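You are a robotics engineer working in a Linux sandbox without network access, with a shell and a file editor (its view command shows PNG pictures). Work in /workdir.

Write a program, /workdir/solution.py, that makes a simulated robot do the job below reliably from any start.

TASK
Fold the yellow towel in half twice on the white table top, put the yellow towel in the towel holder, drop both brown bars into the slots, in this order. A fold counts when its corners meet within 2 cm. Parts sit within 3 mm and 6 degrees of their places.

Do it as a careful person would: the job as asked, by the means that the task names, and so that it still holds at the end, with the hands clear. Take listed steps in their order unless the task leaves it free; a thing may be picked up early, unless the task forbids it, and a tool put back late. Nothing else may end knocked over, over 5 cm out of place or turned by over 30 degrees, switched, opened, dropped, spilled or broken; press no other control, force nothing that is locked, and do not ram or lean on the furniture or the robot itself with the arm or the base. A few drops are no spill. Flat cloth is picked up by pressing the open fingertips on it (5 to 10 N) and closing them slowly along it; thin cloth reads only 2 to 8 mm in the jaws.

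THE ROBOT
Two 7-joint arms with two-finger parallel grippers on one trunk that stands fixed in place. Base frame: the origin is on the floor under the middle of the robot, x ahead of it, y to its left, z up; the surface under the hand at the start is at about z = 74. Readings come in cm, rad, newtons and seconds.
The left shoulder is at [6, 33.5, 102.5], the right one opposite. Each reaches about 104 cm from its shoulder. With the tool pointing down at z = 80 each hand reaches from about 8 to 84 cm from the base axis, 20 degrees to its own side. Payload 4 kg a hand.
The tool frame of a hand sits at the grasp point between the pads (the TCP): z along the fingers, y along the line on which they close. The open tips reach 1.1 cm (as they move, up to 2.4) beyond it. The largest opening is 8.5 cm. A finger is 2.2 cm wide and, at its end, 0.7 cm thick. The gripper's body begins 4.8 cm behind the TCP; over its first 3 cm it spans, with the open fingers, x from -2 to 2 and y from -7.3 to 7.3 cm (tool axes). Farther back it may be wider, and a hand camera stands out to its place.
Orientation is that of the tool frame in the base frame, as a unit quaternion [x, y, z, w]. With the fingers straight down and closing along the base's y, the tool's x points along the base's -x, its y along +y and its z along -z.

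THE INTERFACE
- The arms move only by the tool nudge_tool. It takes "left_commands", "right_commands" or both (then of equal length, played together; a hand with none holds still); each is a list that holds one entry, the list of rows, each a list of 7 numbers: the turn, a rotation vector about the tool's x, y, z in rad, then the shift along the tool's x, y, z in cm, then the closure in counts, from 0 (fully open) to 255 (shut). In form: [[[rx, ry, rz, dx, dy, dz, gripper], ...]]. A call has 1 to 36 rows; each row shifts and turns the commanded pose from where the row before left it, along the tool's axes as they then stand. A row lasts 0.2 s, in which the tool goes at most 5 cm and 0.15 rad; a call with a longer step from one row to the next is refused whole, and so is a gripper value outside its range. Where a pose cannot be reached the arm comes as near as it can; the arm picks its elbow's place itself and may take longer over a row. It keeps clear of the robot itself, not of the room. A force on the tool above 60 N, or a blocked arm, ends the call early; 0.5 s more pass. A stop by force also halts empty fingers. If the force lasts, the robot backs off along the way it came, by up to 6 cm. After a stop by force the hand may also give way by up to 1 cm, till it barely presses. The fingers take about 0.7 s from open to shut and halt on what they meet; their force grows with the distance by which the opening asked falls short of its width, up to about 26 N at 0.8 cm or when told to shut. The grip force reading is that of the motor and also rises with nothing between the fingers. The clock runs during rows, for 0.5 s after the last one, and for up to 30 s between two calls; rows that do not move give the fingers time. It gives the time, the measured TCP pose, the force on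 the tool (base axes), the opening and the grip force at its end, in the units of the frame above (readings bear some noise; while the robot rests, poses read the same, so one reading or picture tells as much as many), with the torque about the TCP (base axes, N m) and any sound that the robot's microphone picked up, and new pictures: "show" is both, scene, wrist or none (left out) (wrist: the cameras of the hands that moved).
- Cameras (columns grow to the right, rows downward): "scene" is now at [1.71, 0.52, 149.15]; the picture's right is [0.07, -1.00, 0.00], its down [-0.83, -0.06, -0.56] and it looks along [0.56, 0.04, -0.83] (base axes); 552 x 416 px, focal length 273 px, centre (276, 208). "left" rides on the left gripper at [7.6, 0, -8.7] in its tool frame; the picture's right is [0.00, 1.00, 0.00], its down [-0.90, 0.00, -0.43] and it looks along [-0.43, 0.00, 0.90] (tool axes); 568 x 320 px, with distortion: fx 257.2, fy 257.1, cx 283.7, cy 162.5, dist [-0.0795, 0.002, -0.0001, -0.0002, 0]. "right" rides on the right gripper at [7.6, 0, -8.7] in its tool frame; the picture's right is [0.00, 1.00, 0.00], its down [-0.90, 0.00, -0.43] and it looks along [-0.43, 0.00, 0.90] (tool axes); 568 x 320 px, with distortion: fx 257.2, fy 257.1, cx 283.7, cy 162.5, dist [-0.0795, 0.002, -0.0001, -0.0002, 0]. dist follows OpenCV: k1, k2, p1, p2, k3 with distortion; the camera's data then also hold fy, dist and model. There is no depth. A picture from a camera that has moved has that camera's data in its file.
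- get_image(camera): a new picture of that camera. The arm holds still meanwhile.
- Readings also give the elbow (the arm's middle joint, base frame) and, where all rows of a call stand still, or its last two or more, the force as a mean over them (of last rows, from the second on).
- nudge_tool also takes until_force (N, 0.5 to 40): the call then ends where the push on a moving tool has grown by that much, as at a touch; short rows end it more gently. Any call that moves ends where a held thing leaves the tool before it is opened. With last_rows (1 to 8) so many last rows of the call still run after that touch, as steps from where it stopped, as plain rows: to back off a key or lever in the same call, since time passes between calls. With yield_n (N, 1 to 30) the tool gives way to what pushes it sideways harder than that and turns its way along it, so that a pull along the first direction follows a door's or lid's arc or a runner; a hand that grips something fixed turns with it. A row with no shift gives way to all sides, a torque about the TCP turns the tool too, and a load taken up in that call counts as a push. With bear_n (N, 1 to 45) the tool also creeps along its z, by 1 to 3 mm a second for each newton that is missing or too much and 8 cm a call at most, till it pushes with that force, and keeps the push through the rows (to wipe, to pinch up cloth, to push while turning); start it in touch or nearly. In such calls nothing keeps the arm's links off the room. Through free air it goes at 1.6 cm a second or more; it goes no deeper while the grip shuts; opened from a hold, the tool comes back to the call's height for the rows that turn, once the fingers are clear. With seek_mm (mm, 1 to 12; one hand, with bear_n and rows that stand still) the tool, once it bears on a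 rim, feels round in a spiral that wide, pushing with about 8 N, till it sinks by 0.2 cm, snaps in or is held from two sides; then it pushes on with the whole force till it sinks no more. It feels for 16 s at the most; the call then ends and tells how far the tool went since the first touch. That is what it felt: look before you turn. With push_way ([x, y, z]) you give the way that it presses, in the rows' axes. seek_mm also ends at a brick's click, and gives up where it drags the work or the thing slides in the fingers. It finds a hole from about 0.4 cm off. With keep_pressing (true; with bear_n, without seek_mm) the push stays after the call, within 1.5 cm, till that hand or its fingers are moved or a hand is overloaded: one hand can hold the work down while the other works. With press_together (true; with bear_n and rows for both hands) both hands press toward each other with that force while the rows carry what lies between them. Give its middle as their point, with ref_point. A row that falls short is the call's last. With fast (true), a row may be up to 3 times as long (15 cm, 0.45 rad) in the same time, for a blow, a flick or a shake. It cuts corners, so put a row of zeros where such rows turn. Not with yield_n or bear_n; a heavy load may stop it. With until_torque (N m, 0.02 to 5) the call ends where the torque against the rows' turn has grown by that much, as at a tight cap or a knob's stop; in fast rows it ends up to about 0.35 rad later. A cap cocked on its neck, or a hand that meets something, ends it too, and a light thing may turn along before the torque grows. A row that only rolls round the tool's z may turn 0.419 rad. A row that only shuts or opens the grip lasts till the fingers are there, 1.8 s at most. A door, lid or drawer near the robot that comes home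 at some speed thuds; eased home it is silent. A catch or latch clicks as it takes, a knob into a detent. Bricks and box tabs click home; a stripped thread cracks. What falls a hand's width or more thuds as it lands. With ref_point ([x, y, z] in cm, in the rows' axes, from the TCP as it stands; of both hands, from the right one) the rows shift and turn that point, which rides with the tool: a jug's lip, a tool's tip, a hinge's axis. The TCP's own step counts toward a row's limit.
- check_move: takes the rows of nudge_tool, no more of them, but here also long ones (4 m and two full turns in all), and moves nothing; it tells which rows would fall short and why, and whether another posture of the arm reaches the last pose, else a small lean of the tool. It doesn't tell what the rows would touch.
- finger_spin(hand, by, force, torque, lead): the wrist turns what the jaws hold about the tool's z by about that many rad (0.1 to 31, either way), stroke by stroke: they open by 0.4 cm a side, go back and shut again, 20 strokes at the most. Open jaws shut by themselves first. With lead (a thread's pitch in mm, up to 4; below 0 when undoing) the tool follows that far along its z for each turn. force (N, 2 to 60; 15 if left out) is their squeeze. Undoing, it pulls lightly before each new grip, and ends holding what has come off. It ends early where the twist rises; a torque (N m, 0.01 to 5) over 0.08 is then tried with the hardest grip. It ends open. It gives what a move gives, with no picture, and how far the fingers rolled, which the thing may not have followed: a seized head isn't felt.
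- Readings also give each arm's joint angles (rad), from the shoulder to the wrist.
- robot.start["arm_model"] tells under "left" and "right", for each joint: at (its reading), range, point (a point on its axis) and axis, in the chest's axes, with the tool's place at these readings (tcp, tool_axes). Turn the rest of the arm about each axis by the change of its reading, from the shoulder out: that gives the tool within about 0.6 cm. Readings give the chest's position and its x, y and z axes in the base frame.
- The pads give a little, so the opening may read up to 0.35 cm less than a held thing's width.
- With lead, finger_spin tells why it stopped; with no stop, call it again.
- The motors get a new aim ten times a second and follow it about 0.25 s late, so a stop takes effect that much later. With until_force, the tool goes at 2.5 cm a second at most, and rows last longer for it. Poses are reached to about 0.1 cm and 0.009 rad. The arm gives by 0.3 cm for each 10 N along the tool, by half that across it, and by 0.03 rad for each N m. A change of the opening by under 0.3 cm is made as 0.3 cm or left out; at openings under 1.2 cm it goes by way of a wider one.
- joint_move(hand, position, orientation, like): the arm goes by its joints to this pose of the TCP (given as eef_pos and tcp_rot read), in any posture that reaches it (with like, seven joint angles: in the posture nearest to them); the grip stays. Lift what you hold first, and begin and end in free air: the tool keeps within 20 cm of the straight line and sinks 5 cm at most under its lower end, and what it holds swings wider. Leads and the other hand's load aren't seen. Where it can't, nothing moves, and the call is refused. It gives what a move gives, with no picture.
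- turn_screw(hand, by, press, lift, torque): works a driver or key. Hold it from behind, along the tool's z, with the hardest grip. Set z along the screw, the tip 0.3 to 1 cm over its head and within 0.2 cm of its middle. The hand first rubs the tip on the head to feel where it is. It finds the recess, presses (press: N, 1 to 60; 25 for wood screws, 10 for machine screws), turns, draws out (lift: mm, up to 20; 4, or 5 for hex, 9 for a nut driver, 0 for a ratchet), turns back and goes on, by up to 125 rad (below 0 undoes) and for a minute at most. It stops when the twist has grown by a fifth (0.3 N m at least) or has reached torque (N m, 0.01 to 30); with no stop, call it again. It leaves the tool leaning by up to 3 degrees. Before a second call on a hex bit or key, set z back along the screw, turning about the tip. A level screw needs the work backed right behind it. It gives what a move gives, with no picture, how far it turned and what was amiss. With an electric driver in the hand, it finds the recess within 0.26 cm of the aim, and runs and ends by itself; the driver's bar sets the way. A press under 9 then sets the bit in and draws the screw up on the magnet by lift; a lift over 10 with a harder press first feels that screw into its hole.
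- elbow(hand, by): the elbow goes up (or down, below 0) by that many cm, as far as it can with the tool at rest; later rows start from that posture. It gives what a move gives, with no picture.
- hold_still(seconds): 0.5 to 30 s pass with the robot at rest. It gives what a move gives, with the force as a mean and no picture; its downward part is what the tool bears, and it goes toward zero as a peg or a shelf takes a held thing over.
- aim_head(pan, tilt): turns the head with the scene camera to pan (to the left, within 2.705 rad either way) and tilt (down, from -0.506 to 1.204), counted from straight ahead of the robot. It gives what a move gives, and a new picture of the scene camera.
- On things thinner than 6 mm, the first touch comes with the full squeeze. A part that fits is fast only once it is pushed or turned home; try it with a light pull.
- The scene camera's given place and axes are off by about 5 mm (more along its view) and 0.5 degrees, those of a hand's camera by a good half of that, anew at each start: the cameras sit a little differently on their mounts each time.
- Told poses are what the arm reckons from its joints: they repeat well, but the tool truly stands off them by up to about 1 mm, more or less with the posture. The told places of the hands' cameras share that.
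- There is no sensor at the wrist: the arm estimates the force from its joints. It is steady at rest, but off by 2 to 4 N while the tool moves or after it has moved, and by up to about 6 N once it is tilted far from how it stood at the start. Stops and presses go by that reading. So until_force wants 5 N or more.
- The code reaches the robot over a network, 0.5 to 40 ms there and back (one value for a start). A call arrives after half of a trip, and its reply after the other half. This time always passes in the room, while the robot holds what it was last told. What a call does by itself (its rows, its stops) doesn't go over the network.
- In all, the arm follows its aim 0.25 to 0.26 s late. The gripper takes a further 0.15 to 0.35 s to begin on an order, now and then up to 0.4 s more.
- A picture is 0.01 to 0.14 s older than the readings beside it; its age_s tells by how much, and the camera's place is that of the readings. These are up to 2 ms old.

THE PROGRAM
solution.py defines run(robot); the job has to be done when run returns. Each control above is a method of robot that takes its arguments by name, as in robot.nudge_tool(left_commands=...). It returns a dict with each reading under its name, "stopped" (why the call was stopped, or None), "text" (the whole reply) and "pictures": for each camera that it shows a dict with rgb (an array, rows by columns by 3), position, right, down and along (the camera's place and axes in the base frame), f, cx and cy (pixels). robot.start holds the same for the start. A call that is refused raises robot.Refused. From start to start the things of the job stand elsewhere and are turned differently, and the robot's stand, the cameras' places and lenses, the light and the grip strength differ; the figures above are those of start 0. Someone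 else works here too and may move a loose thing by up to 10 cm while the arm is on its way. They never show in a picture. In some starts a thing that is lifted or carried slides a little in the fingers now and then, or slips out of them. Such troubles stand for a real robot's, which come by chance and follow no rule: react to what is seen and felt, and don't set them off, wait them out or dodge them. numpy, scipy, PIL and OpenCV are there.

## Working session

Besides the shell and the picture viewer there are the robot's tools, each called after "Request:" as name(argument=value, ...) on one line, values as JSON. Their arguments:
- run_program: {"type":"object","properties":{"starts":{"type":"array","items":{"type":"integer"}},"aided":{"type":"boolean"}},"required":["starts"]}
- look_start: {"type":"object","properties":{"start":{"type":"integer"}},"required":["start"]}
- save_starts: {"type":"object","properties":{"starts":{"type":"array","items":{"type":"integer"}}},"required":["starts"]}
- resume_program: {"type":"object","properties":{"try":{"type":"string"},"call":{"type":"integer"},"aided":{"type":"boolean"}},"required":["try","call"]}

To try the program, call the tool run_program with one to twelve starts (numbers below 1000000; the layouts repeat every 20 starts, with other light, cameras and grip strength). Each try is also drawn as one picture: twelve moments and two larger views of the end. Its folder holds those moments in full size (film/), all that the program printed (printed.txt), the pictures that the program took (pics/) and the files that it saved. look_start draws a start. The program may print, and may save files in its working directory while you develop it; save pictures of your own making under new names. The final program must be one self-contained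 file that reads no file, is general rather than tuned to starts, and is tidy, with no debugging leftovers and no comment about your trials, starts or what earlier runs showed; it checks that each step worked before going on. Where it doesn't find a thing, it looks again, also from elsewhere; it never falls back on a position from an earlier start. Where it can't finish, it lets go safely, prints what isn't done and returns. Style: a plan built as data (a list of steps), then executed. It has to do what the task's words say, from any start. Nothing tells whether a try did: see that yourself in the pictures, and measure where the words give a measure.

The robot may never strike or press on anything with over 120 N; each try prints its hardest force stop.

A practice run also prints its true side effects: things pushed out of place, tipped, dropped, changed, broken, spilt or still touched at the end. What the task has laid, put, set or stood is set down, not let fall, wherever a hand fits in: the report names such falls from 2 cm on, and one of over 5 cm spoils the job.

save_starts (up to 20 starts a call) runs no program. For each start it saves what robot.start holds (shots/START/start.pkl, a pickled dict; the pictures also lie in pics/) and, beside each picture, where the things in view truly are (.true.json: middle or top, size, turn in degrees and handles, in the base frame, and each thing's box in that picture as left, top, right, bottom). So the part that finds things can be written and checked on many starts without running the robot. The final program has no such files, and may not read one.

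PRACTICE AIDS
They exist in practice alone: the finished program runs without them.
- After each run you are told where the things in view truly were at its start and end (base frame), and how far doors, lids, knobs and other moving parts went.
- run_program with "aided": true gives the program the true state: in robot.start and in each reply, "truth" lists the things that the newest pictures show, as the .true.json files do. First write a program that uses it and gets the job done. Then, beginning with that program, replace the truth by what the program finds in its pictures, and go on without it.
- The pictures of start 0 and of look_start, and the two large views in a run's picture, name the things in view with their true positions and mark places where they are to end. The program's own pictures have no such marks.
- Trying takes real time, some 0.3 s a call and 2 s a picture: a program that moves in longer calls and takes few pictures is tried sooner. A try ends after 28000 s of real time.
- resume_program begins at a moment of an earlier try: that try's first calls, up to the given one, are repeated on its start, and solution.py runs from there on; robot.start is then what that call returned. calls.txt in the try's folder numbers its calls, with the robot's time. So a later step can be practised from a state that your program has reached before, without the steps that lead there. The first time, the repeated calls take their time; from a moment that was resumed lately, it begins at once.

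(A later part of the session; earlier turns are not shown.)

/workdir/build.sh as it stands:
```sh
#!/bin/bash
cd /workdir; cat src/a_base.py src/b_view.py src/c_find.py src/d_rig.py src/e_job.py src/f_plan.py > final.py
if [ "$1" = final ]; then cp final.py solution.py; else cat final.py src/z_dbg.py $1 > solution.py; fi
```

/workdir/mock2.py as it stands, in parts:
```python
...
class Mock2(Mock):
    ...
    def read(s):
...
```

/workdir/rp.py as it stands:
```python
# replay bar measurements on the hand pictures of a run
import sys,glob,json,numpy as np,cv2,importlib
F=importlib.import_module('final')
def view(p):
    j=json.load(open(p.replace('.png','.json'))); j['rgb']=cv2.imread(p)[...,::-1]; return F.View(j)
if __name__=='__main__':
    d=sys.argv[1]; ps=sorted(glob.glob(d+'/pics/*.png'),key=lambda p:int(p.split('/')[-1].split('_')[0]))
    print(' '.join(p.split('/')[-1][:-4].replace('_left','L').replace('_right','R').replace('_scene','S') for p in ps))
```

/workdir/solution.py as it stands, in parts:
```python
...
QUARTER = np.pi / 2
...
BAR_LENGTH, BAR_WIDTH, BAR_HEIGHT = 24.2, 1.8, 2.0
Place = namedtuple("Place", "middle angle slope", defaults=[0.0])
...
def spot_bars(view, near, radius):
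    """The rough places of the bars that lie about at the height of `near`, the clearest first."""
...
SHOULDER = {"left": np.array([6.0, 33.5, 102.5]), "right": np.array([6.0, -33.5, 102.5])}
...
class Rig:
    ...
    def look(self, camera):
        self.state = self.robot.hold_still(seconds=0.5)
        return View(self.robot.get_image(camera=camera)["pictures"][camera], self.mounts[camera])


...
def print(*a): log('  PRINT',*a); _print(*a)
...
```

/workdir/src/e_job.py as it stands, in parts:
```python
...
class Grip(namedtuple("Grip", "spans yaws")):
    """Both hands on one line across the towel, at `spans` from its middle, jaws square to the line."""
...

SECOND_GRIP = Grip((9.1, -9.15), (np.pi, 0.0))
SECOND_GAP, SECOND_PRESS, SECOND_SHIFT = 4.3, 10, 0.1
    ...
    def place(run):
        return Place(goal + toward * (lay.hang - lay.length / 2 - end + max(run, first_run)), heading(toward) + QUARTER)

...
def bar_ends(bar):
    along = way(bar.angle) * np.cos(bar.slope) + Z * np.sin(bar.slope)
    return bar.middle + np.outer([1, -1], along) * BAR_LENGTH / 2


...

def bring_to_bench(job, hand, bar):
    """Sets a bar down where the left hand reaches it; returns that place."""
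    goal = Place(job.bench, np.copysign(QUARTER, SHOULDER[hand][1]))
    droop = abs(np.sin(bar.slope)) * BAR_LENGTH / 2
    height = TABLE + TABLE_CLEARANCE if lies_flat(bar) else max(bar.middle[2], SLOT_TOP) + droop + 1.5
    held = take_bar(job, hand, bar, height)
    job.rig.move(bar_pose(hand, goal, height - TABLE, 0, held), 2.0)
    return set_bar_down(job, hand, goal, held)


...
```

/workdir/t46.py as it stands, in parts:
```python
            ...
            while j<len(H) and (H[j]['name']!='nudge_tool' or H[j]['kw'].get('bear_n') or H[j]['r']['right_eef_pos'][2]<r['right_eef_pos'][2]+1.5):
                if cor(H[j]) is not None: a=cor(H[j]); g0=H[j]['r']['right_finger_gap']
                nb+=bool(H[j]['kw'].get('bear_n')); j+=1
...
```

```bash
cd /workdir; sed -i "s/a=cor(H\[j\]); g0=H\[j\]\['r'\]\['right_finger_gap'\]/a=cor(H[j]); g0=[x['r']['right_finger_gap'] for x in H[:j] if 'right_finger_gap' in x['r']][-1]/" t46.py; python3 t46.py 16
```

```text
109
run st gap N calls| top u v | low u v | in: c0 c1 c3 c2 | g0 g1
99 158 3.9 10 1| -0.07 1.36 |  0.07 0.51 | 1.6 1.9  0.2 0.7 | 0.24 0.24 <<<
70 84 4.3 7 1| -0.10 3.14 | -0.26 2.69 | 1.8 1.8  0.4 0.6 | 0.27 0.24 <<<
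147 292 4.4 10 1|  0.17 1.35 |  0.17 0.55 | 1.5 1.9  0.4 1.0 | 0.40 0.24 <<<
70 90 4.4 7 1|  0.03 3.24 | -0.14 2.74 | 1.7 1.8  0.6 0.9 | 0.40 0.19 <<<
102 165 3.6 10 1|  0.05 1.44 | -0.28 1.24 | 1.9 0.9  1.6 1.0 | 0.33 0.33 
104 166 4.0 10 1| -0.03 1.08 | -0.22 0.63 | 1.4 1.8  1.2 1.5 | 0.33 0.33 
83 158 4.4 10 1| -0.09 1.36 |  0.05 0.52 | 1.6 2.0  1.1 1.7 | 0.24 0.24 <<<
90 162 4.3 10 1| -0.21 1.43 | -0.46 1.02 | 1.7 1.6  1.5 1.4 | 0.61 0.61 
89 158 4.4 10 1| -0.33 1.36 | -0.18 0.50 | 1.6 1.7  1.4 1.5 | 0.40 0.40 
135 278 4.3 10 1| -0.17 1.40 | -0.38 0.94 | 1.8 1.8  1.5 1.5 | 0.41 0.22 <<<
71 100 4.3 10 1| -0.00 1.29 | -0.15 0.49 | 1.7 1.8  1.5 1.6 | 0.40 0.35 
124 241 4.3 10 1|  0.06 1.34 | -0.10 0.89 | 1.6 1.8  1.4 1.7 | 0.55 0.51 
124 258 4.4 10 1|  0.01 1.40 | -0.20 1.00 | 1.8 1.8  1.4 1.7 | 0.47 0.23 <<<
71 96 4.3 10 1|  0.18 1.25 | -0.02 0.85 | 1.6 1.9  1.4 1.7 | 0.31 0.28 
70 88 4.4 7 1| -0.02 2.39 | -0.11 2.04 | 1.5 1.8  1.3 1.8 | 0.43 0.43 
124 244 4.3 10 1| -0.23 1.44 | -0.43 0.99 | 1.8 1.7  1.6 1.5 | 0.38 0.32 
quartiles of low total [3.1 3.1 3.2 3.3 3.3] top total [3.3 3.5 3.6]
70 84 4.3 7 1| -0.10 3.14 | -0.26 2.69 | 1.8 1.8  0.4 0.6 | 0.27 0.24
70 90 4.4 7 1|  0.03 3.24 | -0.14 2.74 | 1.7 1.8  0.6 0.9 | 0.40 0.19
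83 140 4.2 10 1|  0.10 1.38 |  0.31 0.49 | 1.7 2.0  1.4 1.9 | 0.36 0.24
83 158 4.4 10 1| -0.09 1.36 |  0.05 0.52 | 1.6 2.0  1.1 1.7 | 0.24 0.24
98 165 3.9 10 1| -0.27 1.30 | -0.37 0.85 | 2.3 1.2  2.2 1.2 | 0.24 0.24
99 158 3.9 10 1| -0.07 1.36 |  0.07 0.51 | 1.6 1.9  0.2 0.7 | 0.24 0.24
124 249 4.4 10 1| -0.14 1.31 | -0.29 0.86 | 1.9 1.6  1.7 1.6 | 0.39 0.25
124 258 4.4 10 1|  0.01 1.40 | -0.20 1.00 | 1.8 1.8  1.4 1.7 | 0.47 0.23
135 268 4.4 10 1| -0.31 1.48 | -0.50 1.08 | 1.8 1.7  1.7 1.6 | 0.48 0.24
135 278 4.3 10 1| -0.17 1.40 | -0.38 0.94 | 1.8 1.8  1.5 1.5 | 0.41 0.22
147 292 4.4 10 1|  0.17 1.35 |  0.17 0.55 | 1.5 1.9  0.4 1.0 | 0.40 0.24
```

```bash
cd /workdir; python3 - <<'E'
s=open('src/e_job.py').read()
def rep(a,b):
    global s
    assert s.count(a)==1,a
    s=s.replace(a,b)
rep('Grip((9.1, -9.15)','Grip((9.1, -8.95)')
rep('''def bring_to_bench(job, hand, bar):
    """Sets a bar down where the left hand reaches it; returns that place."""
    goal = Place(job.bench, np.copysign(QUARTER, SHOULDER[hand][1]))
''','''def free_spot(job):
    """Where on the bench a bar that points at the holder lies clear of any other."""
    taken = [point for bar in spot_bars(job.rig.look("scene"), job.bench, 12)
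             for point in np.linspace(*bar_ends(bar), 9) if abs(point[1] - job.bench[1]) < BAR_LENGTH / 2 + 2]
    return max((job.bench + X * shift for shift in (0, -7, 5)),
               key=lambda spot: min([5.0] + [abs(point[0] - spot[0]) for point in taken]))


def bring_to_bench(job, hand, bar):
    """Sets a bar down where the left hand reaches it; returns that place."""
    goal = Place(free_spot(job), np.copysign(QUARTER, SHOULDER[hand][1]))
''')
open('src/e_job.py','w').write(s)
E
./build.sh final; awk 'length>120' solution.py; python3 mock2.py 0 7 2 2>&1 | tail -6; python3 - <<'E'
from rp import *
import types,glob
for run,h in (('141_start302',(39,35.5)),('141_start305',(49,40.5)),('141_start301',(39,30.5))):
    out=[]
    for p in sorted(glob.glob(f'runs/{run}/pics/*scene.png'))[3:12]:
        job=types.SimpleNamespace(bench=np.array([h[0]+np.clip(50-h[0],-1.5,7),h[1]-30.5,74]),rig=types.SimpleNamespace(look=lambda c:view(p)))
        out.append((p[-13:-10],round((F.free_spot(job)-job.bench)[0])))
    print(run,out)
E
```

```text
Done.
0 [59.  35.5] t 279 calls 217 [[6.03, -0.04, 2.39], [-5.99, -0.02, 2.39]] fold_twice[c11 ey0 l4:0.3 t25] stow_towel[c12 ey4 l6:0.3 t55]
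Done.
7 [54.  25.5] t 279 calls 217 [[6.0, -0.03, 2.39], [-6.01, 0.01, 2.39]] stow_towel[c13 ey9 l6:0.3 t43]
Done.
2 [39.  35.5] t 278 calls 217 [[6.02, -0.03, 2.39], [-5.99, -0.04, 2.39]] stow_towel[c13 ey5 l4:0.5 t43] slot_bar[c21 ey0 l4:0.1 t7]
141_start302 [('124', 0), ('147', -7), ('191', 0), ('221', 0), ('323', -7), ('355', -7), ('387', -7), ('433', -7), ('467', -7)]
141_start305 [('120', 0), ('207', 0), ('237', 0), ('239', 0), ('267', 0), ('269', 0), ('297', 0), ('299', 0), ('340', 0)]
141_start301 [('123', 0), ('146', -7), ('185', 0), ('215', 0), ('245', 0), ('296', -7), ('325', 5), ('355', 5), ('384', 5)]
```

```bash
cd /workdir && cp solution.py final_v5.py && md5sum solution.py final.py final_v5.py && wc -l solution.py && awk 'length>120' solution.py | wc -l
```

```text
14f484b9a88432f060a6e7f4c84acb13  solution.py
14f484b9a88432f060a6e7f4c84acb13  final.py
14f484b9a88432f060a6e7f4c84acb13  final_v5.py
1143 solution.py
0
```

```bash
cd /workdir && sed -n 1,420p solution.py
```

```text
"""Folds the yellow towel twice, lays it in the towel holder and sets both bars into the holder's slots.

Lengths are in cm, angles in rad, places in the robot's base frame.
"""
from collections import namedtuple
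from contextlib import suppress
from functools import cached_property, partial

import cv2
import numpy as np
from scipy.ndimage import gaussian_filter, gaussian_filter1d, maximum_filter1d
from scipy.optimize import least_squares
from scipy.spatial.transform import Rotation

X, Y, Z = np.eye(3)
QUARTER = np.pi / 2
HANDS = ("left", "right")

TABLE = 74.0
TOWEL_WIDTH, TOWEL_LENGTH = 30.0, 42.0
HOLDER_SIZE = (30.6, 23.6)
HOLDER_FLOOR, HOLDER_RIM, SLOT_BOTTOM, SLOT_TOP = TABLE + 0.8, TABLE + 3.0, TABLE + 4.0, TABLE + 6.0
SLOT_OFFSET = 6.0
BAR_LENGTH, BAR_WIDTH, BAR_HEIGHT = 24.2, 1.8, 2.0

Place = namedtuple("Place", "middle angle slope", defaults=[0.0])
Pose = namedtuple("Pose", "point axes gap")


class Trouble(Exception):
    """Something did not come out as planned."""


def require(condition, complaint):
    if not condition:
        raise Trouble(complaint)


# ---------------------------------------------------------------- geometry

def unit(v):
    return v / np.linalg.norm(v)


def turn(vector):
    return cv2.Rodrigues(np.asarray(vector, float))[0]


def turn_between(axes, goal):
    return Rotation.from_matrix(axes.T @ goal).as_rotvec()


def way(angle):
    return np.array([np.cos(angle), np.sin(angle), 0.0])


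def heading(v):
    return np.arctan2(v[1], v[0])


def at(point, z):
    return np.array([point[0], point[1], z], float)


def apart(a, b):
    return np.hypot(a[0] - b[0], a[1] - b[1])


def steps(count):
    return np.linspace(0, 1, count + 1)[1:]


def eased(count):
    return (1 - np.cos(np.pi * steps(count))) / 2


def blend(a, b, share):
    return a + (b - a) * share


# ---------------------------------------------------------------- pictures

MOUNT_PLAY = np.array([0.005] * 3 + [0.3] * 3)


class View:
    """A picture and its camera. `mount` corrects the camera's pose: a turn and a shift in its own axes."""

    def __init__(self, picture, mount=np.zeros(6)):
        self.picture, self.mount = picture, mount
        axes = np.column_stack([picture[k] for k in ("right", "down", "along")])
        self.axes = axes @ turn(mount[:3])
        self.eye = np.array(picture["position"]) + axes @ mount[3:]
        self.focal = np.array([picture["f"], picture.get("fy", picture["f"])])
        self.centre = np.array([picture["cx"], picture["cy"]])
        self.dist = np.array(picture.get("dist", np.zeros(5)), float)

    def remounted(self, mount):
        view = View(self.picture, mount)
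        view.balanced = self.balanced
        return view

    def bend(self, flat):
        r2 = np.minimum((flat ** 2).sum(-1, keepdims=True), 3.0)
        return 1 + self.dist[0] * r2 + self.dist[1] * r2 ** 2

    def pixels(self, points):
        local = (points - self.eye) @ self.axes
        flat = local[..., :2] / np.maximum(local[..., 2:], 1e-3)
        return flat * self.bend(flat) * self.focal + self.centre

    def on_plane(self, pixels, z):
        flat = bent = (pixels - self.centre) / self.focal
        for _ in range(12):
            flat = bent / self.bend(flat)
        rays = flat @ self.axes[:, :2].T + self.axes[:, 2]
        return self.eye + rays * ((z - self.eye[2]) / rays[..., 2])[..., None]

    @cached_property
    def balanced(self):
        """The picture in units of the table's white, with NaN on the black fingers."""
        rgb = np.asarray(self.picture["rgb"], np.float32) + 4
        soft = cv2.blur(rgb, (7, 7))
        red, yellow, light = hues(soft)
        grey = (abs(red) < 0.15) & (abs(red + yellow) < 0.22) & (soft.max(-1) < 250)
        grey &= light > np.percentile(light, 75) - 0.6
        white = np.median(soft[grey], 0) if grey.sum() > 200 else np.full(3, np.percentile(soft, 90))
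        red, _, light = hues(soft / white)
        black = cv2.morphologyEx(np.uint8((light < -1.2) & (red < 0.1)), cv2.MORPH_OPEN, disc(3))
        return np.where(cv2.dilate(black, disc(9))[..., None], np.nan, rgb / white).astype(np.float32)

    def colours(self, points):
        uv = self.pixels(points).astype(np.float32)
        return cv2.remap(self.balanced, uv[..., 0], uv[..., 1], cv2.INTER_LINEAR, borderValue=(np.nan,) * 3)


def hues(rgb):
    """Redness, yellowness and lightness; the first two hardly change in a shadow."""
    r, g, b = np.moveaxis(np.log(rgb), -1, 0)
    return r - g, g - b, g


def disc(radius):
    return cv2.getStructuringElement(cv2.MORPH_ELLIPSE, (2 * int(radius) + 1,) * 2)


def grid(middle, half, step):
    ticks = np.arange(-half, half, step)
    return middle + ticks[:, None, None] * X + ticks[None, :, None] * Y


def cloth_mask(rgb, step):
    """The towel's yellow checks, with the pale stripes between them filled in."""
    red, yellow, _ = hues(rgb)
    checks = cv2.morphologyEx(np.uint8((yellow > 0.55) & (yellow > 2 * red)), cv2.MORPH_OPEN, disc(0.25 / step))
    return cv2.morphologyEx(checks, cv2.MORPH_CLOSE, np.ones((int(2.4 / step) | 1,) * 2, np.uint8))


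# ---------------------------------------------------------------- finding the towel

def cloth_patch(view, near, radius):
    """The points of the largest patch of yellow cloth, or None."""
    step = 0.3
    points = grid(near, radius, step)
    count, labels, stats, _ = cv2.connectedComponentsWithStats(cloth_mask(view.colours(points), step))
    if count < 2 or stats[1:, cv2.CC_STAT_AREA].max() * step ** 2 < 100:
        return None
    return points[labels == 1 + stats[1:, cv2.CC_STAT_AREA].argmax()]


def spot_towel(view):
    """The towel's rough middle, or None."""
    patch = cloth_patch(view, at((60, 0), TABLE), 60)
    return None if patch is None else patch.mean(0)


def hem_points(view, patch, normal):
    """Where the cloth gives way to the table along one side of a patch."""
    step, along = 0.04, np.cross(Z, normal)
    stations = np.arange((patch @ along).min() + 1, (patch @ along).max() - 1, 0.15)
    across = (patch @ normal).max() + np.arange(-5, 2.4, step)
    points = at((0, 0), patch[0, 2]) + stations[:, None, None] * along + across[:, None] * normal
    _, yellow, light = hues(gaussian_filter(view.colours(points), (1.5, 3, 0), truncate=2))
    drop = -np.gradient(yellow, step, axis=1)
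    peaks = (drop > 0.17) & (drop == maximum_filter1d(np.nan_to_num(drop), 13)) & (yellow > 0.08)
    peaks[:, -15:] = False
    rows, outermost = np.arange(len(stations)), len(across) - 16 - peaks[:, -16::-1].argmax(1)
    beyond = rows, outermost + 14
    on_table = (yellow[beyond] < 0.2) & (light[beyond] > np.nanmedian(light) - 0.45)
    return points[rows, outermost][peaks.any(1) & on_table]


def towel_corners(view, near, z):
    """The corners of the towel's outline (far left, near left, near right, far right), or None."""
    patch = cloth_patch(view, at(near, z), 38)
    if patch is None:
        return None
    angle = (np.radians(cv2.minAreaRect(np.float32(patch[:, :2]))[2]) + np.pi / 4) % QUARTER - np.pi / 4
    lines = []
    for side in range(4):
        hem = hem_points(view, patch, way(angle + side * QUARTER))
        if len(hem) < 25:
            return None
        dx, dy, x, y = cv2.fitLine(np.float32(hem[:, :2]), cv2.DIST_L1, 0, 0.001, 0.001).ravel()
        lines.append([dy, -dx, dx * y - dy * x])
    corners = np.cross(lines, np.roll(lines, -1, 0))
    return np.array([at(c[:2] / c[2], TABLE) for c in corners])


def side_lengths(corners):
    """Lengths of the left, near, right and far sides."""
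    return np.linalg.norm(corners - np.roll(corners, -1, 0), axis=1)


def cloth_areas(view, corners, margin):
    """The areas of yellow cloth that show within and beyond an outline, widened by a margin."""
    step = 0.3
    points = grid(corners.mean(0), 34, step)
    inward = np.cross(Z, np.roll(corners, -1, 0) - corners) / side_lengths(corners)[:, None]
    within = ((points[..., None, :] - corners) * inward).sum(-1).min(-1) > -margin
    cloth = cloth_mask(view.colours(points), step)
    return cloth[within].sum() * step ** 2, cloth[~within].sum() * step ** 2


# ---------------------------------------------------------------- finding the holder

Wall = namedtuple("Wall", "normal distance spans")

WALLS = ([Wall(s * X, HOLDER_SIZE[0] / 2, [(-11.3, 11.3)]) for s in (1, -1)]
         + [Wall(s * Y, HOLDER_SIZE[1] / 2, [(-14.8, -9.5), (-2.0, 2.0), (9.5, 14.8)]) for s in (1, -1)])


def best_box(mask, points, size, margin, angles):
    """The score and the place of the box that best covers a mask and has a clear margin round it."""
    step = points[1, 0, 0] - points[0, 0, 0]
    reach = int((np.hypot(*size) / 2 + margin) / step) + 1
    u, v = np.mgrid[-reach:reach + 1, -reach:reach + 1] * step
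    best = (-np.inf, None)
    for angle in angles:
        c, s, _ = way(angle)
        out = np.maximum(abs(u * c + v * s) - size[0] / 2, abs(v * c - u * s) - size[1] / 2)
        inside, ring = out <= 0, (out > 0) & (out <= margin)
        score = cv2.filter2D(mask, -1, inside / inside.sum() - ring / ring.sum(), borderType=cv2.BORDER_CONSTANT)
        if score.max() > best[0]:
            best = (score.max(), Place(at(points[np.unravel_index(score.argmax(), score.shape)], TABLE), angle))
    return best


def spot_holder(view, near, radius):
    """The holder's rough place, or None."""
    step = 0.5
    points = grid(at(near, HOLDER_RIM - 1), radius + 20, step)
    rgb = view.colours(points)
    red, yellow, _ = hues(rgb)
    wood = (yellow > 0.16) & (red > 0.04) & (red < yellow)
    mask = np.float32(np.select([np.isnan(red), cloth_mask(rgb, step) > 0], [0.4, 0.5], wood))
    score, place = best_box(mask, points, HOLDER_SIZE, 2.0, np.radians(np.arange(-45, 46, 3)))
    return place if score > 0.3 else None


def wall_marks(view, place, reach):
    """Where wood gives way to table near the holder's outline: rows of (column, row, z, wall).

    Each stretch of the outline that is in view gives a mark, be it on a true edge or not.
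    """
    across = np.arange(-reach - 0.3, reach + 0.3, 0.02)
    marks = []
    for index, wall in enumerate(WALLS):
        normal = turn(Z * place.angle) @ wall.normal
        foot = place.middle + normal * wall.distance
        level = foot if (view.eye - foot) @ normal > 0 else at(foot, HOLDER_RIM)
        along = np.concatenate([np.linspace(a, b, int((b - a) / 0.3)) for a, b in wall.spans])
        edge = level + np.outer(along, np.cross(Z, normal))
        rgb = view.colours(edge[:, None] + across[:, None] * normal)
        warmth = rgb[..., 0] - rgb[..., 2]
        drop = np.nan_to_num(-gaussian_filter1d(warmth, 5, axis=1, order=1)[:, 15:-15])
        clear = np.isfinite(warmth).all(1) & (hues(rgb)[1] < 0.6).all(1) & (bar_mask(rgb).mean(1) < 0.4)
        pixels = view.pixels(edge + np.outer(across[15 + drop.argmax(1)], normal))[clear]
        marks.append(np.column_stack([pixels, np.tile([level[2], index], (len(pixels), 1))]))
    return np.vstack(marks)


def fit_holder(views, guess, calibrate=False):
    """Slides and turns the holder till its outline lies on the edges in the views of one camera.

    With `calibrate` the camera's mount is fitted too. Returns the place (None if it does not fit) and the mount.
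    """
    normals = np.array([wall.normal for wall in WALLS])
    distances = np.array([wall.distance for wall in WALLS])

    def unpack(p):
        return Place(at(p, TABLE), p[2]), (p[3:] if calibrate else views[0].mount)

    def gaps(p):
        place, mount = unpack(p)
        points = np.vstack([v.remounted(mount).on_plane(m[:, :2], m[:, 2]) for v, m in zip(views, marks)])
        return ((points - place.middle) @ turn(Z * place.angle) * normals[walls]).sum(1) - distances[walls]

    prior = fitted = np.r_[guess.middle[:2], guess.angle, np.zeros(6 if calibrate else 0)]
    play = np.r_[3, 3, 0.3, MOUNT_PLAY][:len(prior)]
    for reach in (1.4, 0.6, 0.6):
        place, mount = unpack(fitted)
        marks = [wall_marks(v.remounted(mount), place, reach) for v in views]
        walls = np.concatenate([m[:, 3] for m in marks]).astype(int)
        for loss, scale in (("soft_l1", reach / 4), ("cauchy", reach / 8)):
            fitted = least_squares(lambda p: np.r_[gaps(p), 0.05 * (p - prior) / play], fitted,
                                   x_scale=play, loss=loss, f_scale=scale).x
    place, mount = unpack(fitted)
    agree = abs(gaps(fitted)) < (0.15 if mount.any() else 0.8)
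    sound = all(agree[pair].sum() >= max(12, 0.7 * pair.sum()) for pair in (walls < 2, walls >= 2))
    return (place if sound else None), mount


def measure_holder(view, was):
    """The holder's exact place at or near where it was, or None."""
    place = fit_holder([view], was)[0] if view.mount.any() else None
    if place is None and (guess := spot_holder(view, was.middle, 14)):
        place, _ = fit_holder([view], guess)
    return place


# ---------------------------------------------------------------- finding the bars

SILHOUETTE_HEIGHT = 0.78 * BAR_HEIGHT       # the lit top shows better than the shaded sides


def bar_mask(rgb):
    """1 on dark brown; less on the paler brown of a glare, which things lit by the red floor share; else 0."""
    red, yellow, light = hues(rgb)
    dark, pale = (red < 0.35) & (light < -0.55), (red < 0.26) & (light < -0.15)
    return np.select([dark, pale], [1.0, 0.35]) * ((red > 0.1) & (red > 0.9 * yellow))


def spot_bars(view, near, radius):
    """The rough places of the bars that lie about at the height of `near`, the clearest first."""
    step = 0.4
    points = grid(near + Z * BAR_HEIGHT / 2, radius + 14, step)
    rgb = view.colours(points)
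    red, yellow, _ = hues(rgb)
    floor = cv2.morphologyEx(np.uint8((red > 0.25) & (red > 1.5 * yellow)), cv2.MORPH_OPEN, disc(3 / step))
    mask = np.float32(np.select([np.isnan(red), floor > 0], [0.3, 0.0], bar_mask(rgb)))
    places, angles = [], np.radians(np.arange(-90, 90, 3))
    for _ in range(2):
        score, place = best_box(mask, points, (BAR_LENGTH - 0.7, BAR_WIDTH + 0.6), 1.6, angles)
        if score < 0.4:
            break
        places.append(Place(at(place.middle, near[2]), place.angle))
        local = abs((points - place.middle) @ turn(Z * place.angle))
        mask[(local[..., 0] < BAR_LENGTH / 2 + 4) & (local[..., 1] < 2)] = 0
    return places


def unbroken(runs, half, gap):
    """Which places on a line lie within `half` of its zero, or join on to those with no gap."""
    reach = []
    for outward in (runs, -runs):
        beyond = np.r_[half - gap, np.sort(outward[outward > half - gap]), np.inf]
        reach.append(beyond[np.argmax(np.diff(beyond) > gap)])
    return (runs <= reach[0]) & (-runs <= reach[1])


def bar_shadow(view, near):
    """The silhouette of the bar nearest to a point, cast on a level plane: its two ends, the one nearer to the
    camera first, and its width at that end."""
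    step = 0.06
    guess = min(spot_bars(view, near, 12), key=lambda g: apart(g.middle, near), default=None)
    require(guess, "the bar is not where it was seen")
    middle, along = guess.middle + Z * BAR_HEIGHT / 2, way(guess.angle)
    points = grid(middle, 18, step)
    brown = np.uint8(bar_mask(view.colours(points)) > 0)
    points = points[cv2.morphologyEx(brown, cv2.MORPH_OPEN, disc(0.2 / step)) > 0]
    for band in (2.2, 1.7, 1.7):
        own = points[abs((points - middle) @ np.cross(Z, along)) < band]
        own = own[unbroken((own - guess.middle) @ along, BAR_LENGTH / 2, 0.6)]
        require(len(own) * step ** 2 > 10, "the bar is hidden")
        middle, along = own.mean(0), np.linalg.eigh(np.cov(own.T))[1][:, -1]
    along *= np.sign((view.eye - middle) @ along)
    runs = (own - middle) @ along
    first, last = np.percentile(runs, [99.9, 0.1])
    return middle + np.outer([first, last], along), (abs(runs - first + 0.65) < 0.3).sum() * step ** 2 / 0.6


def measure_bar(above, beside, near):
    """A bar's place in space, from a view along it and one from its side, and whether it lies on its side."""
    (ends, tenon_width), (line, _) = bar_shadow(above, near), bar_shadow(beside, near)
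    normal = np.cross(*(line - beside.eye))
    rays = ends - above.eye
    scales = (beside.eye - above.eye) @ normal / (rays @ normal)
    near_end, far_end = above.eye + rays * scales[:, None]
    along = unit(far_end - near_end)
    middle = near_end + along * BAR_LENGTH / 2 - Z * SILHOUETTE_HEIGHT
    return Place(middle, heading(along), np.arcsin(along[2])), tenon_width * scales[0] > 1.4

# ---------------------------------------------------------------- moving the arms

DOWN = np.diag([-1.0, 1.0, -1.0])
SHOULDER = {"left": np.array([6.0, 33.5, 102.5]), "right": np.array([6.0, -33.5, 102.5])}
# The left elbow leans in, away from the wall, except where it must make room for the right arm.
SWIVEL = {"left": np.radians(-22), "right": np.radians(-30)}
SWIVEL_OUT = np.radians(30)
WRIST_TO_TIP, WRIST_REACH = 33.35, 71.0
OPEN = 8.5


def tip_depth(gap):
    """How far the fingertips reach beyond the TCP at this opening."""
    return 2.4 - 5.715 * (1 - np.sqrt(1 - (gap / 11.43 - 0.1045) ** 2))


def tip_pose(hand, tip, yaw, gap, tilt=np.zeros(3), level=False, splay=0.0):
    """Fingers down with their tips at a point, leaning as far as the reach needs.

    With `level` the hand leans only about the jaws' line, so that both fingertips stay at one height.
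    `splay` turns the fingers about that line, toward the side of the camera.
    """
    upright = turn(tilt) @ turn(Z * yaw) @ DOWN @ turn(Y * splay)
    about = unit(np.cross(upright[:, 2], tip - SHOULDER[hand]))
    if level:
        about = upright[:, 1] * np.sign(upright[:, 1] @ about)
    for lean in np.radians(np.arange(0, 60, 0.25)):
```

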